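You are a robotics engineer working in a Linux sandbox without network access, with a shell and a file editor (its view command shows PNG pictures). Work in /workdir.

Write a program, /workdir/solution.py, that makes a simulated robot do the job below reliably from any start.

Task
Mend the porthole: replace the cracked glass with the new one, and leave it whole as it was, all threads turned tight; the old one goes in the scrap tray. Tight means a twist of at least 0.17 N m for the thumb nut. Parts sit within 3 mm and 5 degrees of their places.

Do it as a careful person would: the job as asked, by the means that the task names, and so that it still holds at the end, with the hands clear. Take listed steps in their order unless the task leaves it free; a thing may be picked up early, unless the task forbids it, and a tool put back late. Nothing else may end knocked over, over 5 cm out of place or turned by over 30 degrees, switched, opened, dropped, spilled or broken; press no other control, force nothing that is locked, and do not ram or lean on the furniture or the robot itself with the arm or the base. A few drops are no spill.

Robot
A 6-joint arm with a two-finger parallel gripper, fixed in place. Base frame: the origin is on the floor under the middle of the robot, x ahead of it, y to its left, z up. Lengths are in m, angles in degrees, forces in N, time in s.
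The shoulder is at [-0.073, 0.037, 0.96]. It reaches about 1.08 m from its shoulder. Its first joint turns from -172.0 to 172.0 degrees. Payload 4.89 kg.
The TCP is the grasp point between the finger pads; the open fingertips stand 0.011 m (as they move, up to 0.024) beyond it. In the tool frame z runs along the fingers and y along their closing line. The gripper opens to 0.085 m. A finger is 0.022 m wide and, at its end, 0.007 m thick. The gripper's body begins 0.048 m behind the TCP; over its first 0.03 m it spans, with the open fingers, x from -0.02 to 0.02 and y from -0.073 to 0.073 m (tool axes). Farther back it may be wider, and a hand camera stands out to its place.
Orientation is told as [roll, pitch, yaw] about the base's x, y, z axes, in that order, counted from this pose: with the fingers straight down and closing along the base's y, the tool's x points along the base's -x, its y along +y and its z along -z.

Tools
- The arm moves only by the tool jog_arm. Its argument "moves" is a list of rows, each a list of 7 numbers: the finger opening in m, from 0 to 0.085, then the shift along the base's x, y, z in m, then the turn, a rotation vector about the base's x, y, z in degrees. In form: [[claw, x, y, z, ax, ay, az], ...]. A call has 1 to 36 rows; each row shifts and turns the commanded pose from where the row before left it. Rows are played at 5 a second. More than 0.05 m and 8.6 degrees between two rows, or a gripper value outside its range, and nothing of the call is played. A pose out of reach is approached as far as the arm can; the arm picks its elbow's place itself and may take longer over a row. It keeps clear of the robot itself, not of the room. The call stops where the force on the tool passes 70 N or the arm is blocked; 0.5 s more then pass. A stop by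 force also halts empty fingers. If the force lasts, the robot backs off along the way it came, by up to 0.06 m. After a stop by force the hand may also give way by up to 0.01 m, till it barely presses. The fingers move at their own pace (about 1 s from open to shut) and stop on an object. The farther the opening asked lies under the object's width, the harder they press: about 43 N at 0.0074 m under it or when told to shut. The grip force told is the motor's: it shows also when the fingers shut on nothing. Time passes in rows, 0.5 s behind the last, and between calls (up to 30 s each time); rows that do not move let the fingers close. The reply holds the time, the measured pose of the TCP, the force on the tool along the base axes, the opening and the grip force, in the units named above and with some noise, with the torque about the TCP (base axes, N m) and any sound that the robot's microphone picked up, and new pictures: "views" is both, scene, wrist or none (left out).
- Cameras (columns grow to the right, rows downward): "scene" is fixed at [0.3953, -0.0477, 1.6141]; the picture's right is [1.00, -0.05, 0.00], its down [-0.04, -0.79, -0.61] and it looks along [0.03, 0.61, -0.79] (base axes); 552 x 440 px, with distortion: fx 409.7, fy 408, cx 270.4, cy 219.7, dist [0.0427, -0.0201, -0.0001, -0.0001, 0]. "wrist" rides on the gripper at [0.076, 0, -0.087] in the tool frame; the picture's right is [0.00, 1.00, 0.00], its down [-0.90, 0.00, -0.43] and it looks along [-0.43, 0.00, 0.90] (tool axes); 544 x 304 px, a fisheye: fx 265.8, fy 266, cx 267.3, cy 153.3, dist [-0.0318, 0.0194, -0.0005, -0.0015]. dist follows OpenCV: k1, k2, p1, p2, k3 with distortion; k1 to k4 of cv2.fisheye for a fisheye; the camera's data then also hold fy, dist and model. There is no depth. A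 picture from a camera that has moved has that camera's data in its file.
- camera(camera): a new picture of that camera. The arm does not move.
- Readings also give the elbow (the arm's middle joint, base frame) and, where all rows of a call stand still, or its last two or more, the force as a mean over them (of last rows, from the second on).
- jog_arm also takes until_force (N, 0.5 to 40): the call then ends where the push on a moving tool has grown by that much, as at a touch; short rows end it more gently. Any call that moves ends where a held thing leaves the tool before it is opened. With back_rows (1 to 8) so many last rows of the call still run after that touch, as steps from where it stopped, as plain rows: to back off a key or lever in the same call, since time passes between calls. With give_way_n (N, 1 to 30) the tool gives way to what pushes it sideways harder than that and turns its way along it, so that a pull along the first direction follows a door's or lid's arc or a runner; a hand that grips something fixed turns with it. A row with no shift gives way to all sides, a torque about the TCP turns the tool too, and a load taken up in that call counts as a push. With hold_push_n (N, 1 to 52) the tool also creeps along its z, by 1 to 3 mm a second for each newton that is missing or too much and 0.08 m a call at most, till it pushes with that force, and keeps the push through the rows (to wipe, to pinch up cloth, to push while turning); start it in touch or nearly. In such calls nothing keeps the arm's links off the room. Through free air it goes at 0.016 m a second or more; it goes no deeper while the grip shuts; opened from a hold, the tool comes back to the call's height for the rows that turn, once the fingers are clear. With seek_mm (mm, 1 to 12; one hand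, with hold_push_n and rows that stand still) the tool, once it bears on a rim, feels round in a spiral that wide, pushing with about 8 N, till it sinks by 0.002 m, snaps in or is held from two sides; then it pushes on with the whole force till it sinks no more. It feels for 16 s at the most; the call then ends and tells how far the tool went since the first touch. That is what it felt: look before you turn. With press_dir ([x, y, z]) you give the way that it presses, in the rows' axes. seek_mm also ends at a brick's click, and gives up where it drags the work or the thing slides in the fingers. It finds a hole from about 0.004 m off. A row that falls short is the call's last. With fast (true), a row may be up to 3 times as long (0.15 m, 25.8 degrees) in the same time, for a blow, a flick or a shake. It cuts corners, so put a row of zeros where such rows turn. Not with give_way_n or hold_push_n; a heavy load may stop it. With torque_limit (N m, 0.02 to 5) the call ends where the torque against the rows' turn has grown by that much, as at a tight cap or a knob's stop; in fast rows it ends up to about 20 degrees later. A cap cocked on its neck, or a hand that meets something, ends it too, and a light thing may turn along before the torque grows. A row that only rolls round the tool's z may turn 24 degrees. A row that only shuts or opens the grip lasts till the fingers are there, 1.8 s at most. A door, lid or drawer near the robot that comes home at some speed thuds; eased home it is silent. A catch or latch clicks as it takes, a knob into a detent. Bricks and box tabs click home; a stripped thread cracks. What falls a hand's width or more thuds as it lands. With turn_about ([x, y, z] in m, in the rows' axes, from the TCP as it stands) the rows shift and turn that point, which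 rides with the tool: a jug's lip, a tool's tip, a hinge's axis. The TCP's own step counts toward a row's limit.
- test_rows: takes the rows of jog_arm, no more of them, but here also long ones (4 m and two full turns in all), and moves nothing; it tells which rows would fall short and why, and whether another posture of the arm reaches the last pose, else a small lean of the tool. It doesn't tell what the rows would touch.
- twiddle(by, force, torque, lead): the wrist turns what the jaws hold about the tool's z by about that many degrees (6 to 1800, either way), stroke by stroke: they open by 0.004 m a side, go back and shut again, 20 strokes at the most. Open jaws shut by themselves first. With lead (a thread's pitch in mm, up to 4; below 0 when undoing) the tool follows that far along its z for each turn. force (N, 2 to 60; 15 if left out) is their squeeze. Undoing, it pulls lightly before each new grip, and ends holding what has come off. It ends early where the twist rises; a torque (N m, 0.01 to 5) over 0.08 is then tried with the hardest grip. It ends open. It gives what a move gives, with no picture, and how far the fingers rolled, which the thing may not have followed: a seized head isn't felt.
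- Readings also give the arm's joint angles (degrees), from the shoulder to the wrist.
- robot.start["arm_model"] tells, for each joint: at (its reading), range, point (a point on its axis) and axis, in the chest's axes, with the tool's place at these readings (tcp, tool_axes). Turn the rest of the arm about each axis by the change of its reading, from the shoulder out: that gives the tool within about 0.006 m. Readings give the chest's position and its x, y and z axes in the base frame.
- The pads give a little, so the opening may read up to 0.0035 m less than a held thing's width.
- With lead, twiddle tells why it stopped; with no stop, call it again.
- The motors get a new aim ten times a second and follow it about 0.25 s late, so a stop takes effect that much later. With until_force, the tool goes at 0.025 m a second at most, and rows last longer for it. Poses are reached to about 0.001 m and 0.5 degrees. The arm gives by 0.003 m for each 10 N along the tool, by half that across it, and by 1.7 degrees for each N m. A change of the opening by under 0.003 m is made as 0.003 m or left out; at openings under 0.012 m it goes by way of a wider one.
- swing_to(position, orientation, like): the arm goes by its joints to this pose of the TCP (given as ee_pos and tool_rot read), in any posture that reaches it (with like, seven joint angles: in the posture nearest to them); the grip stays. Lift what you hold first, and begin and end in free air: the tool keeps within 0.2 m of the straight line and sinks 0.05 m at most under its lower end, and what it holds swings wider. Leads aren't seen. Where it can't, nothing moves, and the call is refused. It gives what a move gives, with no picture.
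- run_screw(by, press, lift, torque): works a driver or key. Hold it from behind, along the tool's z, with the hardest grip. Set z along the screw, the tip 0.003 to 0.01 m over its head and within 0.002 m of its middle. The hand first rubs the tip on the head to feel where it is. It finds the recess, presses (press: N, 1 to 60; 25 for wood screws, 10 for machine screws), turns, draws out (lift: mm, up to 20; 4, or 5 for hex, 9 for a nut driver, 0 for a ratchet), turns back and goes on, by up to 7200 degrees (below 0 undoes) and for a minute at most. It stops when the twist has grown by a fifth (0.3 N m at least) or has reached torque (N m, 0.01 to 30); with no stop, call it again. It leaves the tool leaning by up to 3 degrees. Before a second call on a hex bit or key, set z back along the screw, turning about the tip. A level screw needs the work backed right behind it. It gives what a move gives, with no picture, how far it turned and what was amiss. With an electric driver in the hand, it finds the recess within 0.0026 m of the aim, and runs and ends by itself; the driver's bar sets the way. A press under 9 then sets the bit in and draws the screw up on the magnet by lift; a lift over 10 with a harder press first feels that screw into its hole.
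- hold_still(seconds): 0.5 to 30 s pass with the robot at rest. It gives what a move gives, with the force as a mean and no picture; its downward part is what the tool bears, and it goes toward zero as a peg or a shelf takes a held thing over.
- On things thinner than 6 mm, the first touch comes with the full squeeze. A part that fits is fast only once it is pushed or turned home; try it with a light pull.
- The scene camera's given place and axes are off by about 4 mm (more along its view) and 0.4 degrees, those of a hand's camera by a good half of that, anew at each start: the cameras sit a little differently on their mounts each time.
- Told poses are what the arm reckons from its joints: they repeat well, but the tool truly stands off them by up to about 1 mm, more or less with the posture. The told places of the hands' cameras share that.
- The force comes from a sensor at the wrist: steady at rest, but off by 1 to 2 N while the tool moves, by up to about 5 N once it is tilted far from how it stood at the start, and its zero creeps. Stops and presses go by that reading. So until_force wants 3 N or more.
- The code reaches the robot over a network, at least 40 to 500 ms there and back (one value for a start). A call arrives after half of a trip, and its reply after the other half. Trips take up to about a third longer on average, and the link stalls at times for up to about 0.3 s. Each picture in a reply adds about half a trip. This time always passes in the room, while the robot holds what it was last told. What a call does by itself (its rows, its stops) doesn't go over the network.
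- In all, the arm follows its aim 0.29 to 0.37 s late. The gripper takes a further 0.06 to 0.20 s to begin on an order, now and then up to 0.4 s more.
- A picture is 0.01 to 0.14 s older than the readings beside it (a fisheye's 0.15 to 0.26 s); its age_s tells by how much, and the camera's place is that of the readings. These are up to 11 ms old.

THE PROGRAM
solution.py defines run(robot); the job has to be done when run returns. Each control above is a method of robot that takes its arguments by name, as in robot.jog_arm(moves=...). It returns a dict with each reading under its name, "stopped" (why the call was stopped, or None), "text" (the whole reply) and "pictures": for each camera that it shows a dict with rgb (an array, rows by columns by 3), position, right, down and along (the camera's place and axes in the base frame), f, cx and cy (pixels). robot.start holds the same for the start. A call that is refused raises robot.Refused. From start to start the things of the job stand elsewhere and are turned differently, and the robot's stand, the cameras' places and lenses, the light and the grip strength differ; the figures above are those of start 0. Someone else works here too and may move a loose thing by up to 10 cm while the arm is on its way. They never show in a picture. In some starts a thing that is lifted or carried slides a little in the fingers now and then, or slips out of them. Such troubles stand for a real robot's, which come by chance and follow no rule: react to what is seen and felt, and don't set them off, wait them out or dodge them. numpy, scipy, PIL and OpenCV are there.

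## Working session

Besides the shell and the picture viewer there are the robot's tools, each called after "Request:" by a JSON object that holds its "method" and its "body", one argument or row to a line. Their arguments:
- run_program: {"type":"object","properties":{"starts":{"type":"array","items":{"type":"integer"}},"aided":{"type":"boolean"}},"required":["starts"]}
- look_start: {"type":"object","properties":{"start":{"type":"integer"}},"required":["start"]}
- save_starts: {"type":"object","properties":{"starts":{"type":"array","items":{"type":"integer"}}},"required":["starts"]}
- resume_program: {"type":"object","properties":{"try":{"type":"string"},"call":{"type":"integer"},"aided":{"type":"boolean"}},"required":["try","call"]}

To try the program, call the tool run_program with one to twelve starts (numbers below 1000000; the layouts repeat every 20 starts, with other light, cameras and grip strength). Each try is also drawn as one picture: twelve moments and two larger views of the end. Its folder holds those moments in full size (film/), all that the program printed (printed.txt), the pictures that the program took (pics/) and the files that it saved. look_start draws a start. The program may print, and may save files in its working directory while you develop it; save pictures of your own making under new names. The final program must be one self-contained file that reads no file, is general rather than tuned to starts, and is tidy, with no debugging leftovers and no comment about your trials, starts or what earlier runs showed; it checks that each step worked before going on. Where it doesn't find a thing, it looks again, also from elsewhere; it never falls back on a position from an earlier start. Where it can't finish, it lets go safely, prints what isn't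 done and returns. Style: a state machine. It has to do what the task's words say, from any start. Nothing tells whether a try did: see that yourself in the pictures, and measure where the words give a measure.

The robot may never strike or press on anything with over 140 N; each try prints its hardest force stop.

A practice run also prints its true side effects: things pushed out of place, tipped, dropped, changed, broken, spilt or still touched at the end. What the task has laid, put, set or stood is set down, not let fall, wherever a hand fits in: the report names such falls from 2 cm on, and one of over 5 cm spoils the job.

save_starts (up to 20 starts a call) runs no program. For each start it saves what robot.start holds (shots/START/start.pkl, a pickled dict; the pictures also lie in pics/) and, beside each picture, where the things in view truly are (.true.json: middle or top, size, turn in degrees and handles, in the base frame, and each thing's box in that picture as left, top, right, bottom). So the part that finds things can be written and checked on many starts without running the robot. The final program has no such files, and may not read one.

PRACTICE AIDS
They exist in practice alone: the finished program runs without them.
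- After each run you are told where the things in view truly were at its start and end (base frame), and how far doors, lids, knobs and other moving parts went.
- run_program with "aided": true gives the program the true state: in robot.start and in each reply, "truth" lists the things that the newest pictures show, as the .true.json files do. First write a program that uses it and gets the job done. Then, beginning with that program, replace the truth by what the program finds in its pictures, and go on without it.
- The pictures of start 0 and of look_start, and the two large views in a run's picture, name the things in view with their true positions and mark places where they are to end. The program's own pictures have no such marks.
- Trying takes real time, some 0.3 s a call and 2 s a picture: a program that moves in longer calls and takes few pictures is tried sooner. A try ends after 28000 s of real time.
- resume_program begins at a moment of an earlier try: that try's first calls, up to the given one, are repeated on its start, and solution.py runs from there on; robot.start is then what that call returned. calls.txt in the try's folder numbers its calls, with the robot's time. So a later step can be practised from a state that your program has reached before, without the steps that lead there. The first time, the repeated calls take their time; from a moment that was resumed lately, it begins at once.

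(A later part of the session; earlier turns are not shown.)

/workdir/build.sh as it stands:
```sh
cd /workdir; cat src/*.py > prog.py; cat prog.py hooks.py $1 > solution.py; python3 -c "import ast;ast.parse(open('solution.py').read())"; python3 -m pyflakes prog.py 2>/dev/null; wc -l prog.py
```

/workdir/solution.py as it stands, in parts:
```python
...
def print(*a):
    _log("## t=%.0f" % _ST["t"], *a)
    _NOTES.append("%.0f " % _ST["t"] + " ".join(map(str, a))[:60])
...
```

Request:
{"method": "run_program", "body": {
  "starts": [524,528,533,534],
  "aided": true
}}

```text
start 524: the program ran to its end; ended at 76 s after 30 calls; force stops 0; side effects: none; picture: runs/042_start524/film.png
truly, at the start (base frame, m): porthole frame middle [0.678, 0.577, 0.774], turned -91.0 degrees; glass middle [0.551, 0.432, 0.754], turned 103.0 degrees; porthole gasket middle [0.678, 0.577, 0.783], turned -91.0 degrees; porthole bezel middle [0.689, 0.577, 0.792], turned -91.0 degrees; porthole guard middle [0.689, 0.577, 0.806], turned -91.0 degrees; thumb nut middle [0.725, 0.577, 0.807], turned -91.0 degrees; thumb nut middle [0.655, 0.618, 0.807], turned -91.0 degrees; thumb nut middle [0.654, 0.537, 0.807], turned -91.0 degrees; cracked glass middle [0.678, 0.577, 0.776], turned -91.0 degrees; scrap top [0.599, 0.773, 0.744], turned -89.0 degrees; orange plug middle [0.598, 0.065, 0.746], turned -90.0 degrees; orange plug middle [0.598, 0.035, 0.746], turned -90.0 degrees; red plug middle [0.598, 0.095, 0.746], turned -90.0 degrees; yellow plug middle [0.598, 0.005, 0.746], turned -90.0 degrees; red plug middle [0.598, 0.125, 0.746], turned -90.0 degrees; yellow plug middle [0.598, -0.025, 0.746], turned -90.0 degrees
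truly, at the end (base frame, m): porthole frame middle [0.678, 0.577, 0.774], turned -91.0 degrees; glass middle [0.551, 0.432, 0.754], turned 103.0 degrees; porthole gasket middle [0.678, 0.578, 0.783], turned -91.0 degrees; porthole bezel middle [0.69, 0.577, 0.792], turned -91.0 degrees; porthole guard middle [0.69, 0.577, 0.806], turned -91.0 degrees; thumb nut middle [0.725, 0.577, 0.807], turned -91.0 degrees; thumb nut middle [0.655, 0.618, 0.807], turned -91.0 degrees; thumb nut middle [0.654, 0.537, 0.807], turned -91.0 degrees; cracked glass middle [0.678, 0.577, 0.776], turned -91.0 degrees; scrap top [0.599, 0.773, 0.744], turned -89.0 degrees; porthole parts board middle [0.675, 0.33, 0.745], turned -90.0 degrees; leaflet middle [0.939, 0.545, 0.873], turned -88.0 degrees; scrap tray middle [0.599, 0.773, 0.756], turned -89.0 degrees; white plug middle [0.596, 0.185, 0.746], turned -90.0 degrees; white lead middle [0.698, 0.17, 0.743]; duster middle [0.698, 0.919, 0.76], its own corners [[0.58, 0.924, 0.741], [0.701, 0.978, 0.741], [0.81, 0.839, 0.765], [0.778, 0.933, 0.758]], 21% lying open
cpu 2 2 notes; 72 Not done: find porthole, find tray, find new glass, remove n

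start 528: the program ran to its end; ended at 70 s after 30 calls; force stops 0; side effects: none; picture: runs/042_start528/film.png
truly, at the start (base frame, m): porthole frame middle [0.722, 0.415, 0.774], turned -79.0 degrees; glass middle [0.65, 0.243, 0.758], turned -75.0 degrees; porthole gasket middle [0.722, 0.415, 0.783], turned -79.0 degrees; porthole bezel middle [0.733, 0.417, 0.792], turned -79.0 degrees; porthole guard middle [0.733, 0.417, 0.806], turned -79.0 degrees; thumb nut middle [0.768, 0.424, 0.807], turned -79.0 degrees; thumb nut middle [0.691, 0.451, 0.807], turned -79.0 degrees; thumb nut middle [0.706, 0.371, 0.807], turned -79.0 degrees; cracked glass middle [0.721, 0.415, 0.776], turned -79.0 degrees; scrap top [0.665, 0.61, 0.744], turned -82.0 degrees; red plug middle [0.598, -0.025, 0.746], turned -90.0 degrees; red plug middle [0.598, -0.055, 0.746], turned -90.0 degrees; white plug middle [0.596, 0.005, 0.746], turned -90.0 degrees; orange plug middle [0.598, -0.085, 0.746], turned -90.0 degrees; white plug middle [0.596, 0.035, 0.746], turned -90.0 degrees; orange plug middle [0.598, -0.115, 0.746], turned -90.0 degrees
truly, at the end (base frame, m): porthole frame middle [0.722, 0.415, 0.774], turned -79.0 degrees; glass middle [0.65, 0.243, 0.758], turned -75.0 degrees; porthole gasket middle [0.722, 0.415, 0.783], turned -79.0 degrees; porthole bezel middle [0.734, 0.418, 0.792], turned -79.0 degrees; porthole guard middle [0.734, 0.418, 0.806], turned -79.0 degrees; thumb nut middle [0.768, 0.424, 0.807], turned -79.0 degrees; thumb nut middle [0.691, 0.451, 0.807], turned -79.0 degrees; thumb nut middle [0.706, 0.371, 0.807], turned -79.0 degrees; cracked glass middle [0.722, 0.415, 0.776], turned -79.0 degrees;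 scrap top [0.665, 0.61, 0.744], turned -82.0 degrees; porthole parts board middle [0.675, 0.18, 0.745], turned -90.0 degrees; leaflet middle [0.97, 0.436, 0.873], turned -87.0 degrees; scrap tray middle [0.665, 0.61, 0.756], turned -82.0 degrees; white lead middle [0.698, 0.02, 0.743]; white plug middle [0.596, 0.035, 0.746], turned -90.0 degrees; white plug middle [0.596, 0.005, 0.746], turned -90.0 degrees
cpu 2 2 notes; 67 Not done: find porthole, find tray, find new glass, remove n

start 533: the program ran to its end; ended at 70 s after 30 calls; force stops 0; side effects: none; picture: runs/042_start533/film.png
truly, at the start (base frame, m): porthole frame middle [0.465, 0.461, 0.774], turned -98.0 degrees; glass middle [0.578, 0.311, 0.758], turned 36.0 degrees; porthole gasket middle [0.465, 0.461, 0.783], turned -98.0 degrees; porthole bezel middle [0.477, 0.46, 0.792], turned -98.0 degrees; porthole guard middle [0.477, 0.46, 0.806], turned -98.0 degrees; thumb nut middle [0.511, 0.455, 0.807], turned -98.0 degrees; thumb nut middle [0.447, 0.505, 0.807], turned -98.0 degrees; thumb nut middle [0.436, 0.424, 0.807], turned -98.0 degrees; cracked glass middle [0.465, 0.461, 0.776], turned -98.0 degrees; scrap top [0.623, 0.669, 0.744], turned -108.0 degrees
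truly, at the end (base frame, m): porthole frame middle [0.465, 0.461, 0.774], turned -98.0 degrees; glass middle [0.578, 0.311, 0.758], turned 36.0 degrees; porthole gasket middle [0.465, 0.462, 0.783], turned -98.0 degrees; porthole bezel middle [0.477, 0.46, 0.792], turned -98.0 degrees; porthole guard middle [0.477, 0.46, 0.806], turned -98.0 degrees; thumb nut middle [0.511, 0.455, 0.807], turned -98.0 degrees; thumb nut middle [0.447, 0.505, 0.807], turned -98.0 degrees; thumb nut middle [0.436, 0.424, 0.807], turned -98.0 degrees; cracked glass middle [0.465, 0.462, 0.776], turned -98.0 degrees; scrap top [0.623, 0.669, 0.744], turned -108.0 degrees; porthole parts board middle [0.625, 0.23, 0.745], turned -90.0 degrees; scrap tray middle [0.623, 0.669, 0.756], turned -108.0 degrees; white plug middle [0.546, 0.085, 0.746], turned -90.0 degrees; white plug middle [0.546, 0.055, 0.746], turned -90.0 degrees
cpu 2 2 notes; 66 Not done: find porthole, find tray, find new glass, remove n

start 534: the program ran to its end; ended at 75 s after 30 calls; force stops 0; side effects: none; picture: runs/042_start534/film.png
truly, at the start (base frame, m): porthole frame middle [0.626, 0.568, 0.774], turned -89.0 degrees; glass middle [0.678, 0.424, 0.758], turned -135.0 degrees; porthole gasket middle [0.626, 0.568, 0.783], turned -89.0 degrees; porthole bezel middle [0.637, 0.568, 0.792], turned -89.0 degrees; porthole guard middle [0.637, 0.568, 0.806], turned -89.0 degrees; thumb nut middle [0.673, 0.568, 0.807], turned -89.0 degrees; thumb nut middle [0.601, 0.608, 0.807], turned -89.0 degrees; thumb nut middle [0.603, 0.526, 0.807], turned -89.0 degrees; cracked glass middle [0.625, 0.568, 0.776], turned -89.0 degrees; scrap top [0.591, 0.764, 0.744], turned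 -63.0 degrees; white plug middle [0.546, 0.185, 0.746], turned -90.0 degrees; white plug middle [0.546, 0.155, 0.746], turned -90.0 degrees; red plug middle [0.548, 0.125, 0.746], turned -90.0 degrees; red plug middle [0.548, 0.095, 0.746], turned -90.0 degrees; porthole parts board middle [0.625, 0.33, 0.745], turned -90.0 degrees; orange plug middle [0.548, 0.065, 0.746], turned -90.0 degrees
truly, at the end (base frame, m): porthole frame middle [0.626, 0.568, 0.774], turned -89.0 degrees; glass middle [0.678, 0.424, 0.758], turned -135.0 degrees; porthole gasket middle [0.626, 0.568, 0.783], turned -89.0 degrees; porthole bezel middle [0.638, 0.568, 0.792], turned -89.0 degrees; porthole guard middle [0.638, 0.568, 0.806], turned -89.0 degrees; thumb nut middle [0.673, 0.568, 0.807], turned -89.0 degrees; thumb nut middle [0.601, 0.608, 0.807], turned -89.0 degrees; thumb nut middle [0.603, 0.526, 0.807], turned -89.0 degrees; cracked glass middle [0.626, 0.568, 0.776], turned -89.0 degrees; scrap top [0.591, 0.764, 0.744], turned -63.0 degrees; porthole parts board middle [0.625, 0.33, 0.745], turned -90.0 degrees; scrap tray middle [0.591, 0.764, 0.756], turned -63.0 degrees; leaflet middle [0.892, 0.414, 0.873], turned -99.0 degrees; white plug middle [0.546, 0.185, 0.746], turned -90.0 degrees; white lead middle [0.648, 0.17, 0.743]; white plug middle [0.546, 0.155, 0.746], turned -90.0 degrees
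cpu 2 2 notes; 71 Not done: find porthole, find tray, find new glass, remove n
```

```bash
cd /workdir; for d in $(ls -d runs/042_*); do echo $d; grep -E "until_force|^PRESS|^##" $d/log.txt | sed -E 's/\[[^]]*\] \[[^]]*\] //' | cut -c1-150; done
```

```text
runs/042_start524
  c9 t=35.3 n=34 until_force=38 F [0.5, 0.1, 4.0] Tz 0.0 w 0.0 31.7 q7 34.9 stopped in row 28: the force on the tool changed b
PRESS guard -0.14 turns [0, 0, 0]
  c14 t=47.2 n=34 until_force=25 F [0.9, 0.1, 2.8] Tz 0.01 w 0.0 31.7 q7 34.6 stopped in row 27: the force on the tool changed b
PRESS guard -0.24 turns [0, 0, 0]
  c18 t=55.1 n=23 until_force=4 F [0.1, -0.6, 0.6] Tz -0.02 w 0.0 33.6 q7 32.8 stopped in row 18: the force on the tool changed b
PRESS first nut 0.06 turns [0, 0, 0]
  c22 t=62.9 n=23 until_force=4 F [0.4, -0.2, 0.9] Tz 0.01 w 0.0 32.5 q7 38.2 stopped in row 17: the force on the tool changed b
PRESS second nut -0.04 turns [0, 0, 0]
  c26 t=71.0 n=23 until_force=4 F [-0.1, 0.4, 0.7] Tz 0.0 w 0.0 34.1 q7 33.0 stopped in row 18: the force on the tool changed b
PRESS third nut -0.13 turns [0, 0, 0]
## t=72 next tighten_nuts
## t=72 Not done: find porthole, find tray, find new glass, remove nuts, remove guard, remove bezel, remove gasket, scrap old glass, fit new glass, fi
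runs/042_start528
  c9 t=32.6 n=34 until_force=38 F [-0.5, 0.6, 2.2] Tz 0.02 w 0.0 23.0 q7 12.0 stopped in row 26: the force on the tool changed b
PRESS guard 1.16 turns [0, 0, 0]
  c14 t=43.9 n=34 until_force=25 F [0.0, 0.9, 2.9] Tz 0.04 w 0.0 22.4 q7 12.1 stopped in row 26: the force on the tool changed b
PRESS guard 1.26 turns [0, 0, 0]
  c18 t=51.0 n=23 until_force=4 F [0.2, 0.2, 0.9] Tz 0.04 w 0.0 23.6 q7 11.3 stopped in row 16: the force on the tool changed b
PRESS first nut 1.35 turns [0, 0, 0]
  c22 t=58.4 n=23 until_force=4 F [0.5, -0.2, 0.3] Tz 0.01 w 0.0 23.6 q7 15.4 stopped in row 17: the force on the tool changed b
PRESS second nut 1.34 turns [0, 0, 0]
  c26 t=65.5 n=23 until_force=4 F [0.3, 0.0, 0.9] Tz 0.04 w 0.0 23.2 q7 9.2 stopped in row 16: the force on the tool changed b
PRESS third nut 1.28 turns [0, 0, 0]
## t=67 next tighten_nuts
## t=67 Not done: find porthole, find tray, find new glass, remove nuts, remove guard, remove bezel, remove gasket, scrap old glass, fit new glass, fi
runs/042_start533
  c9 t=31.0 n=34 until_force=38 F [-1.1, -1.2, 3.8] Tz 0.01 w 0.0 35.1 q7 44.0 stopped in row 23: the force on the tool changed b
PRESS guard 0.16 turns [0, 0, 0]
  c14 t=42.1 n=33 until_force=25 F [-0.5, -0.3, 2.2] Tz -0.01 w 0.0 32.5 q7 44.1 stopped in row 23: the force on the tool changed b
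PRESS guard 0.27 turns [0, 0, 0]
  c18 t=49.5 n=23 until_force=4 F [-0.7, 0.2, 0.5] Tz 0.01 w 0.0 32.0 q7 41.0 stopped in row 16: the force on the tool changed b
PRESS first nut 0.28 turns [0, 0, 0]
  c22 t=57.3 n=23 until_force=4 F [0.2, -0.3, 1.0] Tz 0.02 w 0.0 32.1 q7 48.3 stopped in row 17: the force on the tool changed b
PRESS second nut 0.27 turns [0, 0, 0]
  c26 t=65.0 n=23 until_force=4 F [-0.6, 0.5, 1.3] Tz 0.01 w 0.0 32.9 q7 42.9 stopped in row 17: the force on the tool changed b
PRESS third nut 0.26 turns [0, 0, 0]
## t=66 next tighten_nuts
## t=66 Not done: find porthole, find tray, find new glass, remove nuts, remove guard, remove bezel, remove gasket, scrap old glass, fit new glass, fi
runs/042_start534
  c9 t=34.6 n=33 until_force=38 F [0.9, -0.6, 4.8] Tz 0.0 w 0.0 32.7 q7 34.7 stopped in row 27: the force on the tool changed b
PRESS guard -0.24 turns [0, 0, 0]
  c14 t=46.3 n=33 until_force=25 F [-0.5, -0.6, 4.1] Tz -0.02 w 0.0 32.1 q7 34.8 stopped in row 26: the force on the tool changed b
PRESS guard -0.12 turns [0, 0, 0]
  c18 t=54.0 n=25 until_force=4 F [-0.2, 0.1, 1.2] Tz -0.02 w 0.0 30.8 q7 33.0 stopped in row 18: the force on the tool changed b
PRESS first nut -0.11 turns [0, 0, 0]
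  c22 t=62.1 n=23 until_force=4 F [-0.2, 0.0, 1.0] Tz 0.0 w 0.0 30.8 q7 38.1 stopped in row 18: the force on the tool changed b
PRESS second nut -0.14 turns [0, 0, 0]
  c26 t=70.0 n=23 until_force=4 F [-0.9, -0.2, 1.1] Tz -0.03 w 0.0 31.2 q7 33.2 stopped in row 17: the force on the tool changed b
PRESS third nut -0.12 turns [0, 0, 0]
## t=71 next tighten_nuts
## t=71 Not done: find porthole, find tray, find new glass, remove nuts, remove guard, remove bezel, remove gasket, scrap old glass, fit new glass, fi
```

```bash
cd /workdir && bash build.sh && cp prog.py solution.py && cp -r src src_v21 && tail -4 solution.py
```

```text
1964 prog.py

def run(robot):
    job = Job(robot)
    job.run(job.find_porthole)
```

Request:
{"method": "run_program", "body": {
  "starts": [536,537,538,539,540,541,542,543,544,545,546,547],
  "aided": false
}}

```text
start 536: the program ran to its end; ended at 1298 s after 530 calls; force stops 0; side effects: none; picture: runs/043_start536/film.png
truly, at the start (base frame, m): porthole frame middle [0.592, 0.374, 0.774], turned -81.0 degrees; glass middle [0.596, 0.219, 0.758], turned 134.0 degrees; porthole gasket middle [0.592, 0.374, 0.783], turned -81.0 degrees; porthole bezel middle [0.604, 0.375, 0.792], turned -81.0 degrees; porthole guard middle [0.604, 0.375, 0.806], turned -81.0 degrees; thumb nut middle [0.638, 0.381, 0.807], turned -81.0 degrees; thumb nut middle [0.562, 0.41, 0.807], turned -81.0 degrees; thumb nut middle [0.575, 0.33, 0.807], turned -81.0 degrees; cracked glass middle [0.592, 0.374, 0.776], turned -81.0 degrees; scrap top [0.621, 0.565, 0.744], turned -96.0 degrees; white plug middle [0.596, -0.015, 0.746], turned -90.0 degrees; white plug middle [0.596, -0.045, 0.746], turned -90.0 degrees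; red plug middle [0.598, -0.075, 0.746], turned -90.0 degrees; red plug middle [0.598, -0.105, 0.746], turned -90.0 degrees; orange plug middle [0.598, -0.135, 0.746], turned -90.0 degrees; orange plug middle [0.598, -0.165, 0.746], turned -90.0 degrees
truly, at the end (base frame, m): porthole frame middle [0.591, 0.373, 0.774], turned -82.0 degrees; glass middle [0.591, 0.373, 0.776], turned 127.0 degrees; porthole gasket middle [0.591, 0.373, 0.783], turned -81.0 degrees; porthole bezel middle [0.602, 0.375, 0.792], turned -81.0 degrees; porthole guard middle [0.602, 0.375, 0.806], turned -81.0 degrees; thumb nut middle [0.637, 0.379, 0.807], turned 51.0 degrees; thumb nut middle [0.562, 0.41, 0.807], turned 84.0 degrees; thumb nut middle [0.573, 0.329, 0.807], turned 72.0 degrees; cracked glass middle [0.621, 0.565, 0.752], turned -96.0 degrees; scrap top [0.621, 0.565, 0.744], turned -96.0 degrees; scrap tray middle [0.621, 0.565, 0.756], turned -96.0 degrees; leaflet middle [0.931, 0.317, 0.873], turned -81.0 degrees; porthole parts board middle [0.664, 0.126, 0.745], turned -92.0 degrees; duster middle [0.698, 0.719, 0.76], its own corners [[0.58, 0.724, 0.741], [0.701, 0.778, 0.741], [0.81, 0.639, 0.765], [0.778, 0.733, 0.758]], 21% lying open
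The nuts hold at least 0.22, 0.36 and 0.42 N m.
Done: the porthole has its new glass and is tight; the old glass is in the tray.

start 537: the program ran to its end; ended at 1460 s after 712 calls; force stops 0; side effects: none; picture: runs/043_start537/film.png
truly, at the start (base frame, m): porthole frame middle [0.616, 0.567, 0.774], turned -101.0 degrees; glass middle [0.676, 0.403, 0.758], turned -72.0 degrees; porthole gasket middle [0.616, 0.567, 0.783], turned -101.0 degrees; porthole bezel middle [0.627, 0.565, 0.792], turned -101.0 degrees; porthole guard middle [0.627, 0.565, 0.806], turned -101.0 degrees; thumb nut middle [0.662, 0.558, 0.807], turned -101.0 degrees; thumb nut middle [0.601, 0.612, 0.807], turned -101.0 degrees; thumb nut middle [0.585, 0.532, 0.807], turned -101.0 degrees; cracked glass middle [0.616, 0.567, 0.776], turned -101.0 degrees; scrap top [0.597, 0.762, 0.744], turned -75.0 degrees
truly, at the end (base frame, m): porthole frame middle [0.614, 0.566, 0.774], turned -102.0 degrees; glass middle [0.614, 0.567, 0.776], turned -84.0 degrees; porthole gasket middle [0.614, 0.566, 0.783], turned -101.0 degrees; porthole bezel middle [0.626, 0.564, 0.792], turned -101.0 degrees; porthole guard middle [0.625, 0.564, 0.806], turned -101.0 degrees; thumb nut middle [0.66, 0.556, 0.807], turned 34.0 degrees; thumb nut middle [0.599, 0.611, 0.807], turned 109.0 degrees; thumb nut middle [0.582, 0.531, 0.807], turned 91.0 degrees; cracked glass middle [0.6, 0.751, 0.752], turned 14.0 degrees; scrap top [0.597, 0.762, 0.744], turned -75.0 degrees; porthole parts board middle [0.663, 0.328, 0.745], turned -88.0 degrees; scrap tray middle [0.597, 0.762, 0.756], turned -75.0 degrees; leaflet middle [0.936, 0.525, 0.873], turned -83.0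 degrees; white plug middle [0.596, 0.185, 0.746], turned -90.0 degrees; white plug middle [0.596, 0.155, 0.746], turned -90.0 degrees; white lead middle [0.698, 0.17, 0.743]
fit nuts: the thread of the first nut did not catch
fit nuts: the thread of the third nut did not catch
The nuts hold at least 0.06, 0.20 and 0.19 N m.
The nuts hold at least 0.26, 0.25 and 0.25 N m.
Done: the porthole has its new glass and is tight; the old glass is in the tray.

start 538: the program ran to its end; ended at 1488 s after 696 calls; force stops 0; side effects: none; picture: runs/043_start538/film.png
truly, at the start (base frame, m): porthole frame middle [0.681, 0.416, 0.774], turned -74.0 degrees; glass middle [0.709, 0.248, 0.758], turned -108.0 degrees; porthole gasket middle [0.681, 0.416, 0.783], turned -74.0 degrees; porthole bezel middle [0.692, 0.419, 0.792], turned -74.0 degrees; porthole guard middle [0.692, 0.419, 0.806], turned -74.0 degrees; thumb nut middle [0.726, 0.429, 0.807], turned -74.0 degrees; thumb nut middle [0.647, 0.449, 0.807], turned -74.0 degrees; thumb nut middle [0.67, 0.37, 0.807], turned -74.0 degrees; cracked glass middle [0.681, 0.416, 0.776], turned -74.0 degrees; scrap top [0.641, 0.618, 0.744], turned -77.0 degrees; white plug middle [0.596, 0.035, 0.746], turned -90.0 degrees; white plug middle [0.596, 0.005, 0.746], turned -90.0 degrees; porthole parts board middle [0.675, 0.18, 0.745], turned -90.0 degrees; red plug middle [0.598, -0.025, 0.746], turned -90.0 degrees; red plug middle [0.598, -0.055, 0.746], turned -90.0 degrees; white lead middle [0.698, 0.02, 0.743]
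truly, at the end (base frame, m): porthole frame middle [0.68, 0.417, 0.774], turned -74.0 degrees; glass middle [0.68, 0.417, 0.776], turned -107.0 degrees; porthole gasket middle [0.68, 0.417, 0.783], turned -74.0 degrees; porthole bezel middle [0.692, 0.42, 0.792], turned -73.0 degrees; porthole guard middle [0.691, 0.42, 0.806], turned -73.0 degrees; thumb nut middle [0.725, 0.43, 0.807], turned 39.0 degrees; thumb nut middle [0.646, 0.449, 0.807], turned 99.0 degrees; thumb nut middle [0.669, 0.371, 0.807], turned 119.0 degrees; cracked glass middle [0.641, 0.618, 0.752], turned -77.0 degrees; scrap top [0.641, 0.618, 0.744], turned -77.0 degrees; scrap tray middle [0.641, 0.618, 0.756], turned -77.0 degrees; leaflet middle [0.941, 0.347, 0.873], turned -82.0 degrees; porthole parts board middle [0.675, 0.18, 0.745], turned -90.0 degrees; duster middle [0.698, 0.769, 0.76], its own corners [[0.58, 0.774, 0.741], [0.701, 0.828, 0.741], [0.81, 0.689, 0.765], [0.778, 0.783, 0.758]], 21% lying open
fit guard: the fingers did not close on the guard
The nuts hold at least 0.17, 0.03 and 0.16 N m.
The nuts hold at least 0.32, 0.27 and 0.20 N m.
Done: the porthole has its new glass and is tight; the old glass is in the tray.

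start 539: the program ran to its end; ended at 1710 s after 851 calls; force stops 0; side effects: none; picture: runs/043_start539/film.png
truly, at the start (base frame, m): porthole frame middle [0.511, 0.456, 0.774], turned -82.0 degrees; glass middle [0.507, 0.294, 0.756], turned -133.0 degrees; porthole gasket middle [0.511, 0.456, 0.783], turned -82.0 degrees; porthole bezel middle [0.523, 0.458, 0.792], turned -82.0 degrees; porthole guard middle [0.523, 0.458, 0.806], turned -82.0 degrees; thumb nut middle [0.558, 0.463, 0.807], turned -82.0 degrees; thumb nut middle [0.482, 0.493, 0.807], turned -82.0 degrees; thumb nut middle [0.494, 0.413, 0.807], turned -82.0 degrees; cracked glass middle [0.511, 0.456, 0.776], turned -82.0 degrees; scrap top [0.596, 0.674, 0.744], turned -99.0 degrees
truly, at the end (base frame, m): porthole frame middle [0.511, 0.457, 0.774], turned -82.0 degrees; glass middle [0.511, 0.457, 0.776], turned -126.0 degrees; porthole gasket middle [0.511, 0.457, 0.783], turned -82.0 degrees; porthole bezel middle [0.523, 0.459, 0.792], turned -82.0 degrees; porthole guard middle [0.523, 0.458, 0.806], turned -81.0 degrees; thumb nut middle [0.557, 0.463, 0.807], turned 51.0 degrees; thumb nut middle [0.482, 0.494, 0.807], turned 85.0 degrees; thumb nut middle [0.493, 0.413, 0.807], turned 113.0 degrees; cracked glass middle [0.597, 0.674, 0.752], turned -100.0 degrees; scrap top [0.596, 0.674, 0.744], turned -99.0 degrees; porthole parts board middle [0.625, 0.23, 0.745], turned -90.0 degrees; scrap tray middle [0.596, 0.674, 0.756], turned -99.0 degrees; white plug middle [0.546, 0.085, 0.746], turned -90.0 degrees; leaflet middle [0.887, 0.326, 0.873], turned -96.0 degrees; white plug middle [0.546, 0.055, 0.746], turned -90.0 degrees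; white lead middle [0.648, 0.07, 0.743]
The nuts hold at least 0.24, 0.35 and 0.16 N m.
The nuts hold at least 0.26, 0.13 and 0.23 N m.
The nuts hold at least 0.34, 0.37 and 0.19 N m.
Done: the porthole has its new glass and is tight; the old glass is in the tray.

start 540: the program ran to its end; ended at 3780 s after 2188 calls; force stops 0; side effects: none; picture: runs/043_start540/film.png
truly, at the start (base frame, m): porthole frame middle [0.502, 0.466, 0.774], turned -97.0 degrees; glass middle [0.572, 0.324, 0.758], turned -171.0 degrees; porthole gasket middle [0.502, 0.466, 0.783], turned -97.0 degrees; porthole bezel middle [0.514, 0.464, 0.792], turned -97.0 degrees; porthole guard middle [0.514, 0.464, 0.806], turned -97.0 degrees; thumb nut middle [0.549, 0.46, 0.807], turned -97.0 degrees; thumb nut middle [0.484, 0.509, 0.807], turned -97.0 degrees; thumb nut middle [0.474, 0.428, 0.807], turned -97.0 degrees; cracked glass middle [0.502, 0.466, 0.776], turned -97.0 degrees; scrap top [0.535, 0.66, 0.744], turned -78.0 degrees; white plug middle [0.546, 0.055, 0.746], turned -90.0 degrees; red plug middle [0.548, 0.025, 0.746], turned -90.0 degrees; white plug middle [0.546, 0.085, 0.746], turned -90.0 degrees; red plug middle [0.548, -0.005, 0.746], turned -90.0 degrees; orange plug middle [0.548, -0.035, 0.746], turned -90.0 degrees; orange plug middle [0.548, -0.065, 0.746], turned -90.0 degrees
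truly, at the end (base frame, m): porthole frame middle [0.501, 0.466, 0.774], turned -98.0 degrees; glass middle [0.501, 0.466, 0.776], turned -179.0 degrees; porthole gasket middle [0.501, 0.467, 0.783], turned -98.0 degrees; porthole bezel middle [0.513, 0.465, 0.792], turned -97.0 degrees; porthole guard middle [0.512, 0.465, 0.806], turned -97.0 degrees; thumb nut middle [0.547, 0.46, 0.807], turned 38.0 degrees; thumb nut middle [0.483, 0.51, 0.807], turned 112.0 degrees; thumb nut middle [0.472, 0.429, 0.807], turned 115.0 degrees; cracked glass middle [0.535, 0.661, 0.752], turned -79.0 degrees; scrap top [0.535, 0.66, 0.744], turned -78.0 degrees; scrap tray middle [0.535, 0.66, 0.756], turned -78.0 degrees; porthole parts board middle [0.618, 0.229, 0.745], turned -93.0 degrees; white plug middle [0.546, 0.085, 0.746], turned -90.0 degrees; white plug middle [0.546, 0.055, 0.746], turned -90.0 degrees
fit nuts: the fingers did not close on the first nut
The nuts hold at least 0.06, 0.26 and 0.12 N m.
The nuts hold at least 0.06, 0.36 and 0.38 N m.
The nuts hold at least 0.28, 0.22 and 0.08 N m.
The nuts hold at least 0.24, 0.16 and 0.08 N m.
The nuts hold at least 0.27, 0.35 and 0.14 N m.
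The nuts hold at least 0.29, 0.38 and 0.11 N m.
The nuts hold at least 0.11, 0.07 and 0.35 N m.
The nuts hold at least 0.28, 0.24 and 0.40 N m.
Done: the porthole has its new glass and is tight; the old glass is in the tray.

start 541: the program ran to its end; ended at 1313 s after 487 calls; force stops 0; side effects: none; picture: runs/043_start541/film.png
truly, at the start (base frame, m): porthole frame middle [0.531, 0.366, 0.774], turned -84.0 degrees; glass middle [0.69, 0.198, 0.758], turned -148.0 degrees; porthole gasket middle [0.531, 0.366, 0.783], turned -84.0 degrees; porthole bezel middle [0.543, 0.367, 0.792], turned -84.0 degrees; porthole guard middle [0.543, 0.367, 0.806], turned -84.0 degrees; thumb nut middle [0.578, 0.371, 0.807], turned -84.0 degrees; thumb nut middle [0.504, 0.405, 0.807], turned -84.0 degrees; thumb nut middle [0.512, 0.324, 0.807], turned -84.0 degrees; cracked glass middle [0.531, 0.366, 0.776], turned -84.0 degrees; scrap top [0.621, 0.577, 0.744], turned -106.0 degrees
truly, at the end (base frame, m): porthole frame middle [0.531, 0.367, 0.774], turned -85.0 degrees; glass middle [0.531, 0.367, 0.776], turned -143.0 degrees; porthole gasket middle [0.531, 0.367, 0.783], turned -84.0 degrees; porthole bezel middle [0.543, 0.368, 0.792], turned -84.0 degrees; porthole guard middle [0.543, 0.368, 0.806], turned -83.0 degrees; thumb nut middle [0.578, 0.371, 0.807], turned 62.0 degrees; thumb nut middle [0.504, 0.405, 0.807], turned 84.0 degrees; thumb nut middle [0.511, 0.324, 0.807], turned 108.0 degrees; cracked glass middle [0.62, 0.579, 0.752], turned -17.0 degrees; scrap top [0.621, 0.577, 0.744], turned -106.0 degrees; porthole parts board middle [0.691, 0.132, 0.745], turned -92.0 degrees; scrap tray middle [0.621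, 0.577, 0.756], turned -106.0 degrees; white plug middle [0.596, -0.015, 0.746], turned -90.0 degrees; white plug middle [0.596, -0.045, 0.746], turned -90.0 degrees
The nuts hold at least 0.28, 0.44 and 0.26 N m.
Done: the porthole has its new glass and is tight; the old glass is in the tray.

start 542: the program ran to its end; ended at 2801 s after 1450 calls; force stops 0; side effects: none; picture: runs/043_start542/film.png
truly, at the start (base frame, m): porthole frame middle [0.573, 0.47, 0.774], turned -78.0 degrees; glass middle [0.557, 0.308, 0.755], turned -69.0 degrees; porthole gasket middle [0.573, 0.47, 0.783], turned -78.0 degrees; porthole bezel middle [0.585, 0.473, 0.792], turned -78.0 degrees; porthole guard middle [0.585, 0.473, 0.806], turned -78.0 degrees; thumb nut middle [0.619, 0.48, 0.807], turned -78.0 degrees; thumb nut middle [0.542, 0.505, 0.807], turned -78.0 degrees; thumb nut middle [0.559, 0.426, 0.807], turned -78.0 degrees; cracked glass middle [0.573, 0.47, 0.776], turned -78.0 degrees; scrap top [0.672, 0.661, 0.744], turned -96.0 degrees
truly, at the end (base frame, m): porthole frame middle [0.572, 0.47, 0.774], turned -78.0 degrees; glass middle [0.572, 0.47, 0.776], turned -57.0 degrees; porthole gasket middle [0.573, 0.471, 0.783], turned -78.0 degrees; porthole bezel middle [0.584, 0.473, 0.792], turned -78.0 degrees; porthole guard middle [0.584, 0.473, 0.806], turned -77.0 degrees; thumb nut middle [0.618, 0.48, 0.807], turned 56.0 degrees; thumb nut middle [0.541, 0.505, 0.807], turned 105.0 degrees; thumb nut middle [0.557, 0.425, 0.807], turned 69.0 degrees; cracked glass middle [0.673, 0.66, 0.752], turned -97.0 degrees; scrap top [0.672, 0.661, 0.744], turned -96.0 degrees; porthole parts board middle [0.675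, 0.23, 0.745], turned -90.0 degrees; scrap tray middle [0.672, 0.661, 0.756], turned -96.0 degrees; white plug middle [0.596, 0.085, 0.746], turned -90.0 degrees; leaflet middle [0.949, 0.459, 0.873], turned -94.0 degrees; white lead middle [0.698, 0.07, 0.743]
The nuts hold at least 0.21, 0.38 and 0.13 N m.
The nuts hold at least 0.32, 0.42 and 0.14 N m.
The nuts hold at least 0.33, 0.16 and 0.36 N m.
The nuts hold at least 0.28, 0.14 and 0.13 N m.
The nuts hold at least 0.30, 0.39 and 0.20 N m.
Done: the porthole has its new glass and is tight; the old glass is in the tray.

start 543: the program ran to its end; ended at 4253 s after 2226 calls; force stops 0; side effects: none; picture: runs/043_start543/film.png
truly, at the start (base frame, m): porthole frame middle [0.708, 0.563, 0.774], turned -92.0 degrees; glass middle [0.513, 0.438, 0.756], turned 106.0 degrees; porthole gasket middle [0.708, 0.563, 0.783], turned -92.0 degrees; porthole bezel middle [0.72, 0.562, 0.792], turned -92.0 degrees; porthole guard middle [0.72, 0.562, 0.806], turned -92.0 degrees; thumb nut middle [0.755, 0.561, 0.807], turned -92.0 degrees; thumb nut middle [0.686, 0.604, 0.807], turned -92.0 degrees; thumb nut middle [0.683, 0.523, 0.807], turned -92.0 degrees; cracked glass middle [0.708, 0.563, 0.776], turned -92.0 degrees; scrap top [0.523, 0.766, 0.744], turned -82.0 degrees; white plug middle [0.546, 0.185, 0.746], turned -90.0 degrees; white plug middle [0.546, 0.155, 0.746], turned -90.0 degrees; red plug middle [0.548, 0.125, 0.746], turned -90.0 degrees; red plug middle [0.548, 0.095, 0.746], turned -90.0 degrees; white lead middle [0.648, 0.17, 0.743]; porthole parts board middle [0.637, 0.332, 0.745], turned -87.0 degrees
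truly, at the end (base frame, m): porthole frame middle [0.708, 0.563, 0.774], turned -92.0 degrees; glass middle [0.708, 0.563, 0.776], turned 103.0 degrees; porthole gasket middle [0.709, 0.563, 0.783], turned -92.0 degrees; porthole bezel middle [0.72, 0.563, 0.792], turned -92.0 degrees; porthole guard middle [0.72, 0.563, 0.806], turned -91.0 degrees; thumb nut middle [0.755, 0.561, 0.807], turned 10.0 degrees; thumb nut middle [0.686, 0.604, 0.807], turned 121.0 degrees; thumb nut middle [0.683, 0.523, 0.807], turned 103.0 degrees; cracked glass middle [0.524, 0.767, 0.752], turned 7.0 degrees; scrap top [0.523, 0.766, 0.744], turned -82.0 degrees; leaflet middle [0.915, 0.535, 0.873], turned -90.0 degrees; porthole parts board middle [0.637, 0.332, 0.745], turned -87.0 degrees; scrap tray middle [0.523, 0.766, 0.756], turned -82.0 degrees; white lead middle [0.648, 0.17, 0.743]; white plug middle [0.546, 0.185, 0.746], turned -90.0 degrees; white plug middle [0.546, 0.155, 0.746], turned -90.0 degrees
The nuts hold at least 0.13, 0.30 and 0.09 N m.
The nuts hold at least 0.35, 0.39 and 0.09 N m.
The nuts hold at least 0.16, 0.22 and 0.10 N m.
The nuts hold at least 0.15, 0.37 and 0.10 N m.
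The nuts hold at least 0.12, 0.37 and 0.12 N m.
The nuts hold at least 0.13, 0.30 and 0.37 N m.
The nuts hold at least 0.09, 0.24 and 0.23 N m.
The nuts hold at least 0.39, 0.34 and 0.24 N m.
Done: the porthole has its new glass and is tight; the old glass is in the tray.

start 544: the program ran to its end; ended at 1358 s after 568 calls; force stops 0; side effects: none; picture: runs/043_start544/film.png
truly, at the start (base frame, m): porthole frame middle [0.678, 0.577, 0.774], turned -91.0 degrees; glass middle [0.551, 0.432, 0.754], turned 103.0 degrees; porthole gasket middle [0.678, 0.577, 0.783], turned -91.0 degrees; porthole bezel middle [0.689, 0.577, 0.792], turned -91.0 degrees; porthole guard middle [0.689, 0.577, 0.806], turned -91.0 degrees; thumb nut middle [0.725, 0.577, 0.807], turned -91.0 degrees; thumb nut middle [0.655, 0.618, 0.807], turned -91.0 degrees; thumb nut middle [0.654, 0.537, 0.807], turned -91.0 degrees; cracked glass middle [0.678, 0.577, 0.776], turned -91.0 degrees; scrap top [0.599, 0.773, 0.744], turned -89.0 degrees
truly, at the end (base frame, m): porthole frame middle [0.677, 0.577, 0.774], turned -91.0 degrees; glass middle [0.677, 0.578, 0.776], turned 56.0 degrees; porthole gasket middle [0.677, 0.578, 0.783], turned -91.0 degrees; porthole bezel middle [0.689, 0.578, 0.792], turned -91.0 degrees; porthole guard middle [0.689, 0.577, 0.806], turned -90.0 degrees; thumb nut middle [0.724, 0.577, 0.807], turned 88.0 degrees; thumb nut middle [0.654, 0.618, 0.807], turned 120.0 degrees; thumb nut middle [0.653, 0.537, 0.807], turned 109.0 degrees; cracked glass middle [0.599, 0.768, 0.752], turned 1.0 degrees; scrap top [0.599, 0.773, 0.744], turned -89.0 degrees; porthole parts board middle [0.675, 0.33, 0.745],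 turned -90.0 degrees; leaflet middle [0.939, 0.545, 0.873], turned -88.0 degrees; scrap tray middle [0.599, 0.773, 0.756], turned -89.0 degrees; white plug middle [0.596, 0.185, 0.746], turned -90.0 degrees; white lead middle [0.698, 0.17, 0.743]; duster middle [0.698, 0.919, 0.76], its own corners [[0.58, 0.924, 0.741], [0.701, 0.978, 0.741], [0.81, 0.839, 0.765], [0.778, 0.933, 0.758]], 21% lying open
fit new glass: the fingers did not close on the new glass
fit new glass: the new glass met something on its way
fit new glass: the new glass cannot be taken where it lies
The nuts hold at least 0.23, 0.33 and 0.35 N m.
Done: the porthole has its new glass and is tight; the old glass is in the tray.

start 545: the program ran to its end; ended at 1789 s after 875 calls; force stops 0; side effects: none; picture: runs/043_start545/film.png
truly, at the start (base frame, m): porthole frame middle [0.473, 0.475, 0.774], turned -91.0 degrees; glass middle [0.743, 0.348, 0.754], turned 73.0 degrees; porthole gasket middle [0.473, 0.475, 0.783], turned -91.0 degrees; porthole bezel middle [0.484, 0.475, 0.792], turned -91.0 degrees; porthole guard middle [0.484, 0.475, 0.806], turned -91.0 degrees; thumb nut middle [0.52, 0.475, 0.807], turned -91.0 degrees; thumb nut middle [0.449, 0.516, 0.807], turned -91.0 degrees; thumb nut middle [0.449, 0.434, 0.807], turned -91.0 degrees; cracked glass middle [0.472, 0.475, 0.776], turned -91.0 degrees; scrap top [0.624, 0.663, 0.744], turned -87.0 degrees
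truly, at the end (base frame, m): porthole frame middle [0.472, 0.475, 0.774], turned -90.0 degrees; glass middle [0.473, 0.475, 0.776], turned 36.0 degrees; porthole gasket middle [0.472, 0.476, 0.783], turned -90.0 degrees; porthole bezel middle [0.484, 0.476, 0.792], turned -90.0 degrees; porthole guard middle [0.484, 0.475, 0.806], turned -89.0 degrees; thumb nut middle [0.519, 0.475, 0.807], turned 89.0 degrees; thumb nut middle [0.449, 0.516, 0.807], turned 117.0 degrees; thumb nut middle [0.448, 0.435, 0.807], turned 113.0 degrees; cracked glass middle [0.623, 0.663, 0.752], turned 3.0 degrees; scrap top [0.624, 0.663, 0.744], turned -87.0 degrees; porthole parts board middle [0.649, 0.235, 0.745], turned -97.0 degrees; scrap tray middle [0.624, 0.663, 0.756], turned -87.0 degrees; white plug middle [0.546, 0.085, 0.746], turned -90.0 degrees; white plug middle [0.546, 0.055, 0.746], turned -90.0 degrees
The nuts hold at least 0.21, 0.15 and 0.13 N m.
The nuts hold at least 0.22, 0.39 and 0.14 N m.
The nuts hold at least 0.21, 0.22 and 0.37 N m.
Done: the porthole has its new glass and is tight; the old glass is in the tray.

start 546: the program ran to its end; ended at 1555 s after 665 calls; force stops 0; side effects: none; picture: runs/043_start546/film.png
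truly, at the start (base frame, m): porthole frame middle [0.567, 0.465, 0.774], turned -85.0 degrees; glass middle [0.671, 0.29, 0.758], turned 87.0 degrees; porthole gasket middle [0.567, 0.465, 0.783], turned -85.0 degrees; porthole bezel middle [0.579, 0.466, 0.792], turned -85.0 degrees; porthole guard middle [0.579, 0.466, 0.806], turned -85.0 degrees; thumb nut middle [0.614, 0.469, 0.807], turned -85.0 degrees; thumb nut middle [0.54, 0.503, 0.807], turned -85.0 degrees; thumb nut middle [0.547, 0.422, 0.807], turned -85.0 degrees; cracked glass middle [0.567, 0.465, 0.776], turned -85.0 degrees; scrap top [0.625, 0.659, 0.744], turned -93.0 degrees
truly, at the end (base frame, m): porthole frame middle [0.566, 0.464, 0.774], turned -85.0 degrees; glass middle [0.566, 0.465, 0.776], turned 92.0 degrees; porthole gasket middle [0.566, 0.465, 0.783], turned -84.0 degrees; porthole bezel middle [0.578, 0.466, 0.792], turned -84.0 degrees; porthole guard middle [0.578, 0.466, 0.806], turned -83.0 degrees; thumb nut middle [0.613, 0.469, 0.807], turned 63.0 degrees; thumb nut middle [0.539, 0.503, 0.807], turned 107.0 degrees; thumb nut middle [0.546, 0.422, 0.807], turned 109.0 degrees; cracked glass middle [0.625, 0.66, 0.752], turned -4.0 degrees; scrap top [0.625, 0.659, 0.744], turned -93.0 degrees; porthole parts board middle [0.631, 0.224, 0.745], turned -90.0 degrees; scrap tray middle [0.625, 0.659, 0.756], turned -93.0 degrees; leaflet middle [0.891, 0.399, 0.873], turned -91.0 degrees; white plug middle [0.546, 0.085, 0.746], turned -90.0 degrees; white plug middle [0.546, 0.055, 0.746], turned -90.0 degrees; white lead middle [0.648, 0.07, 0.743]
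The nuts hold at least 0.05, 0.17 and 0.15 N m.
The nuts hold at least 0.26, 0.35 and 0.20 N m.
Done: the porthole has its new glass and is tight; the old glass is in the tray.

start 547: the program ran to its end; ended at 1506 s after 657 calls; force stops 0; side effects: none; picture: runs/043_start547/film.png
truly, at the start (base frame, m): porthole frame middle [0.481, 0.461, 0.774], turned -89.0 degrees; glass middle [0.613, 0.342, 0.758], turned 90.0 degrees; porthole gasket middle [0.481, 0.461, 0.783], turned -89.0 degrees; porthole bezel middle [0.493, 0.461, 0.792], turned -89.0 degrees; porthole guard middle [0.493, 0.461, 0.806], turned -89.0 degrees; thumb nut middle [0.528, 0.462, 0.807], turned -89.0 degrees; thumb nut middle [0.457, 0.501, 0.807], turned -89.0 degrees; thumb nut middle [0.458, 0.42, 0.807], turned -89.0 degrees; cracked glass middle [0.481, 0.461, 0.776], turned -89.0 degrees; scrap top [0.551, 0.642, 0.744], turned -89.0 degrees; red plug middle [0.548, -0.005, 0.746], turned -90.0 degrees; red plug middle [0.548, 0.025, 0.746], turned -90.0 degrees; orange plug middle [0.548, -0.035, 0.746], turned -90.0 degrees; white plug middle [0.546, 0.055, 0.746], turned -90.0 degrees; orange plug middle [0.548, -0.065, 0.746], turned -90.0 degrees; white plug middle [0.546, 0.085, 0.746], turned -90.0 degrees
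truly, at the end (base frame, m): porthole frame middle [0.481, 0.461, 0.774], turned -89.0 degrees; glass middle [0.481, 0.461, 0.776], turned 3.0 degrees; porthole gasket middle [0.481, 0.461, 0.783], turned -88.0 degrees; porthole bezel middle [0.493, 0.462, 0.792], turned -88.0 degrees; porthole guard middle [0.493, 0.462, 0.806], turned -87.0 degrees; thumb nut middle [0.528, 0.462, 0.807], turned 90.0 degrees; thumb nut middle [0.456, 0.501, 0.807], turned 122.0 degrees; thumb nut middle [0.458, 0.42, 0.807], turned 111.0 degrees; cracked glass middle [0.551, 0.643, 0.752], turned 0.0 degrees; scrap top [0.551, 0.642, 0.744], turned -89.0 degrees; scrap tray middle [0.551, 0.642, 0.756], turned -89.0 degrees; porthole parts board middle [0.625, 0.23, 0.745], turned -90.0 degrees; leaflet middle [0.892, 0.538, 0.873], turned -87.0 degrees; duster middle [0.648, 0.819, 0.76], its own corners [[0.53, 0.824, 0.741], [0.651, 0.878, 0.741], [0.76, 0.739, 0.765], [0.728, 0.833, 0.758]], 21% lying open; white plug middle [0.546, 0.085, 0.746], turned -90.0 degrees
The nuts hold at least 0.19, 0.31 and 0.09 N m.
The nuts hold at least 0.20, 0.28 and 0.42 N m.
Done: the porthole has its new glass and is tight; the old glass is in the tray.
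```

View /workdir/runs/043_start543/film.png

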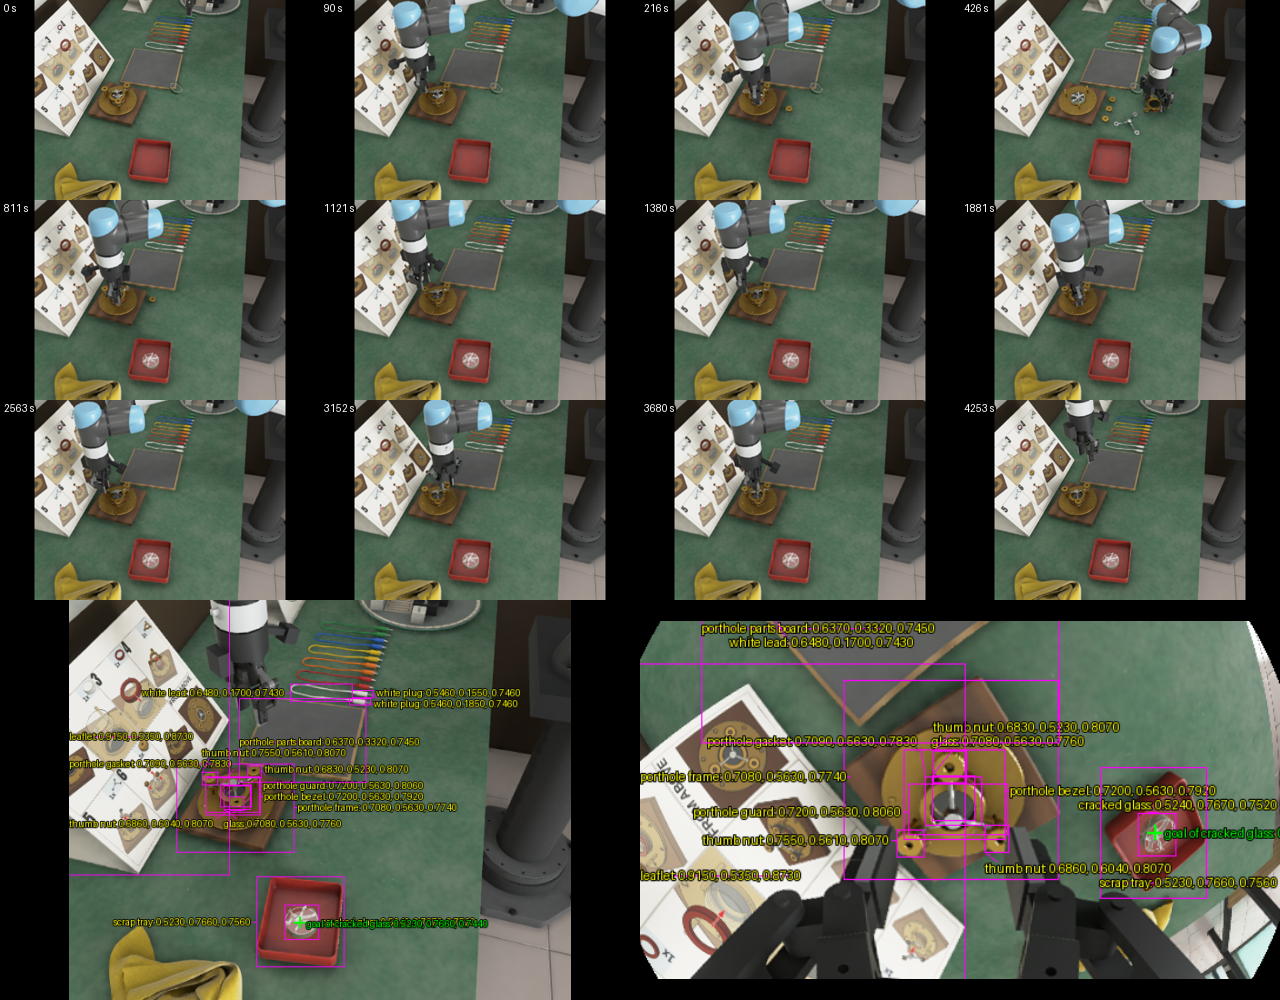

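```bash
cd /workdir && cmp solution.py runs/043_start547/solution.py && echo same-as-tested; sed -n 1,45p solution.py; echo ...; grep -nE "open\(|pickle|np\.load|imread|imwrite|truth|_log|TODO|debug|start [0-9]|trial|earlier run" solution.py; grep -n "print(" solution.py; python3 - <<'E'
import ast,re
s=open('solution.py').read(); t=ast.parse(s)
names=[n.name for n in ast.walk(t) if isinstance(n,(ast.FunctionDef,ast.ClassDef))]+[x.id for n in t.body if isinstance(n,ast.Assign) for x in ast.walk(n.targets[0]) if isinstance(x,ast.Name)]
print('unused:',[n for n in names if len(re.findall(r'\b%s\b'%n,s))<2 and not n.startswith('__')])
E
python3 - <<'E'
from PIL import Image
import glob
fs=sorted(glob.glob('/workdir/runs/043_*/film.png')); print(len(fs), Image.open(fs[0]).size)
import os; print(sorted(os.listdir('/workdir/runs/043_start536/film'))[-4:])
E
```

```text
same-as-tested
"""Mend the porthole: strip it, scrap the cracked glass, fit the new one, rebuild and tighten it."""
import copy
import contextlib
import functools

import cv2
import numpy as np
from scipy.spatial.transform import Rotation

# ---------------------------------------------------------------------------------------------
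# Poses are 4 x 4 matrices in the base frame. Lengths are in m and angles in degrees. The hand's
# pose is that of the TCP, with z pointing back from the fingers and the camera on its -x side.
# ---------------------------------------------------------------------------------------------
UP = np.array([0.0, 0.0, 1.0])
RANDOM = np.random.default_rng(0)


def pose(place=(0, 0, 0), yaw=0.0, pitch=0.0, roll=0.0):
    matrix = np.eye(4)
    matrix[:3, :3] = Rotation.from_euler("xyz", [roll, pitch, yaw], degrees=True).as_matrix()
    matrix[:3, 3] = place
    return matrix


def nudged(matrix, step):
    """The pose shifted by step[:3] and turned about its own origin by the vector step[3:] (rad)."""
    result = matrix.copy()
    result[:3, 3] += step[:3]
    result[:3, :3] = Rotation.from_rotvec(step[3:]).as_matrix() @ matrix[:3, :3]
    return result


def apply(matrix, points):
    return np.asarray(points, float) @ matrix[:3, :3].T + matrix[:3, 3]


def yaw_of(matrix):
    return np.degrees(np.arctan2(matrix[1, 0] - matrix[0, 1], matrix[0, 0] + matrix[1, 1]))


def tilt_of(matrix):
    return np.degrees(np.arccos(np.clip(matrix[2, 2], -1, 1)))


def wrap(angle, period=360.0):
...
428:    for sigma, keep, trials, size in ((3, 120, 30, 1.2), (3, 80, 40, 1), (2, 50, 40, 0.8),
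430:        poses = scattered(leading(poses, scores, keep, cell), trials, size * freedom)
432:        scores = scores.reshape(-1, trials)
433:        poses, scores = poses[scores.argmax(1) + trials * np.arange(len(scores))], scores.max(1)
1725:                print("%s: %s" % (title(state), mishap))
1733:            print("Not done: " + ", ".join(self.to_do))
1735:            print("Done: the porthole has its new glass and is tight; the old glass is in the tray.")
1742:            print("The hand is not clear: %s" % mishap)
1928:        print("The nuts hold at least %.2f, %.2f and %.2f N m." % tuple(held.values()))
unused: []
12 (1280, 1000)
['08_818s.png', '09_958s.png', '10_1122s.png', '11_1298s.png']
```

```bash
cd /workdir && python3 - <<'E'
from PIL import Image, ImageDraw
import glob
ds=sorted(glob.glob('runs/043_*')); W,H=400,320
m=Image.new('RGB',(4*W,3*H))
for i,d in enumerate(ds):
    im=Image.open(sorted(glob.glob(d+'/film/*.png'))[-1]).convert('RGB').resize((W,H),Image.LANCZOS)
    ImageDraw.Draw(im).text((4,4),d[-3:],fill=(255,255,0)); m.paste(im,(i%4*W,i//4*H))
m.save('ends_043.png')
E
cat runs/043_*/printed.txt | grep -v "hold at" | sort | uniq -c; for d in runs/043_*; do grep "hold at" $d/printed.txt | tail -1 | grep -oE "0\.[0-9]+"; done | sort -n | sed -n '1p;$p'
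```

```text
     12 Done: the porthole has its new glass and is tight; the old glass is in the tray.
      1 fit guard: the fingers did not close on the guard
      1 fit new glass: the fingers did not close on the new glass
      1 fit new glass: the new glass cannot be taken where it lies
      1 fit new glass: the new glass met something on its way
      1 fit nuts: the fingers did not close on the first nut
      1 fit nuts: the thread of the first nut did not catch
      1 fit nuts: the thread of the third nut did not catch
0.19
0.44
```

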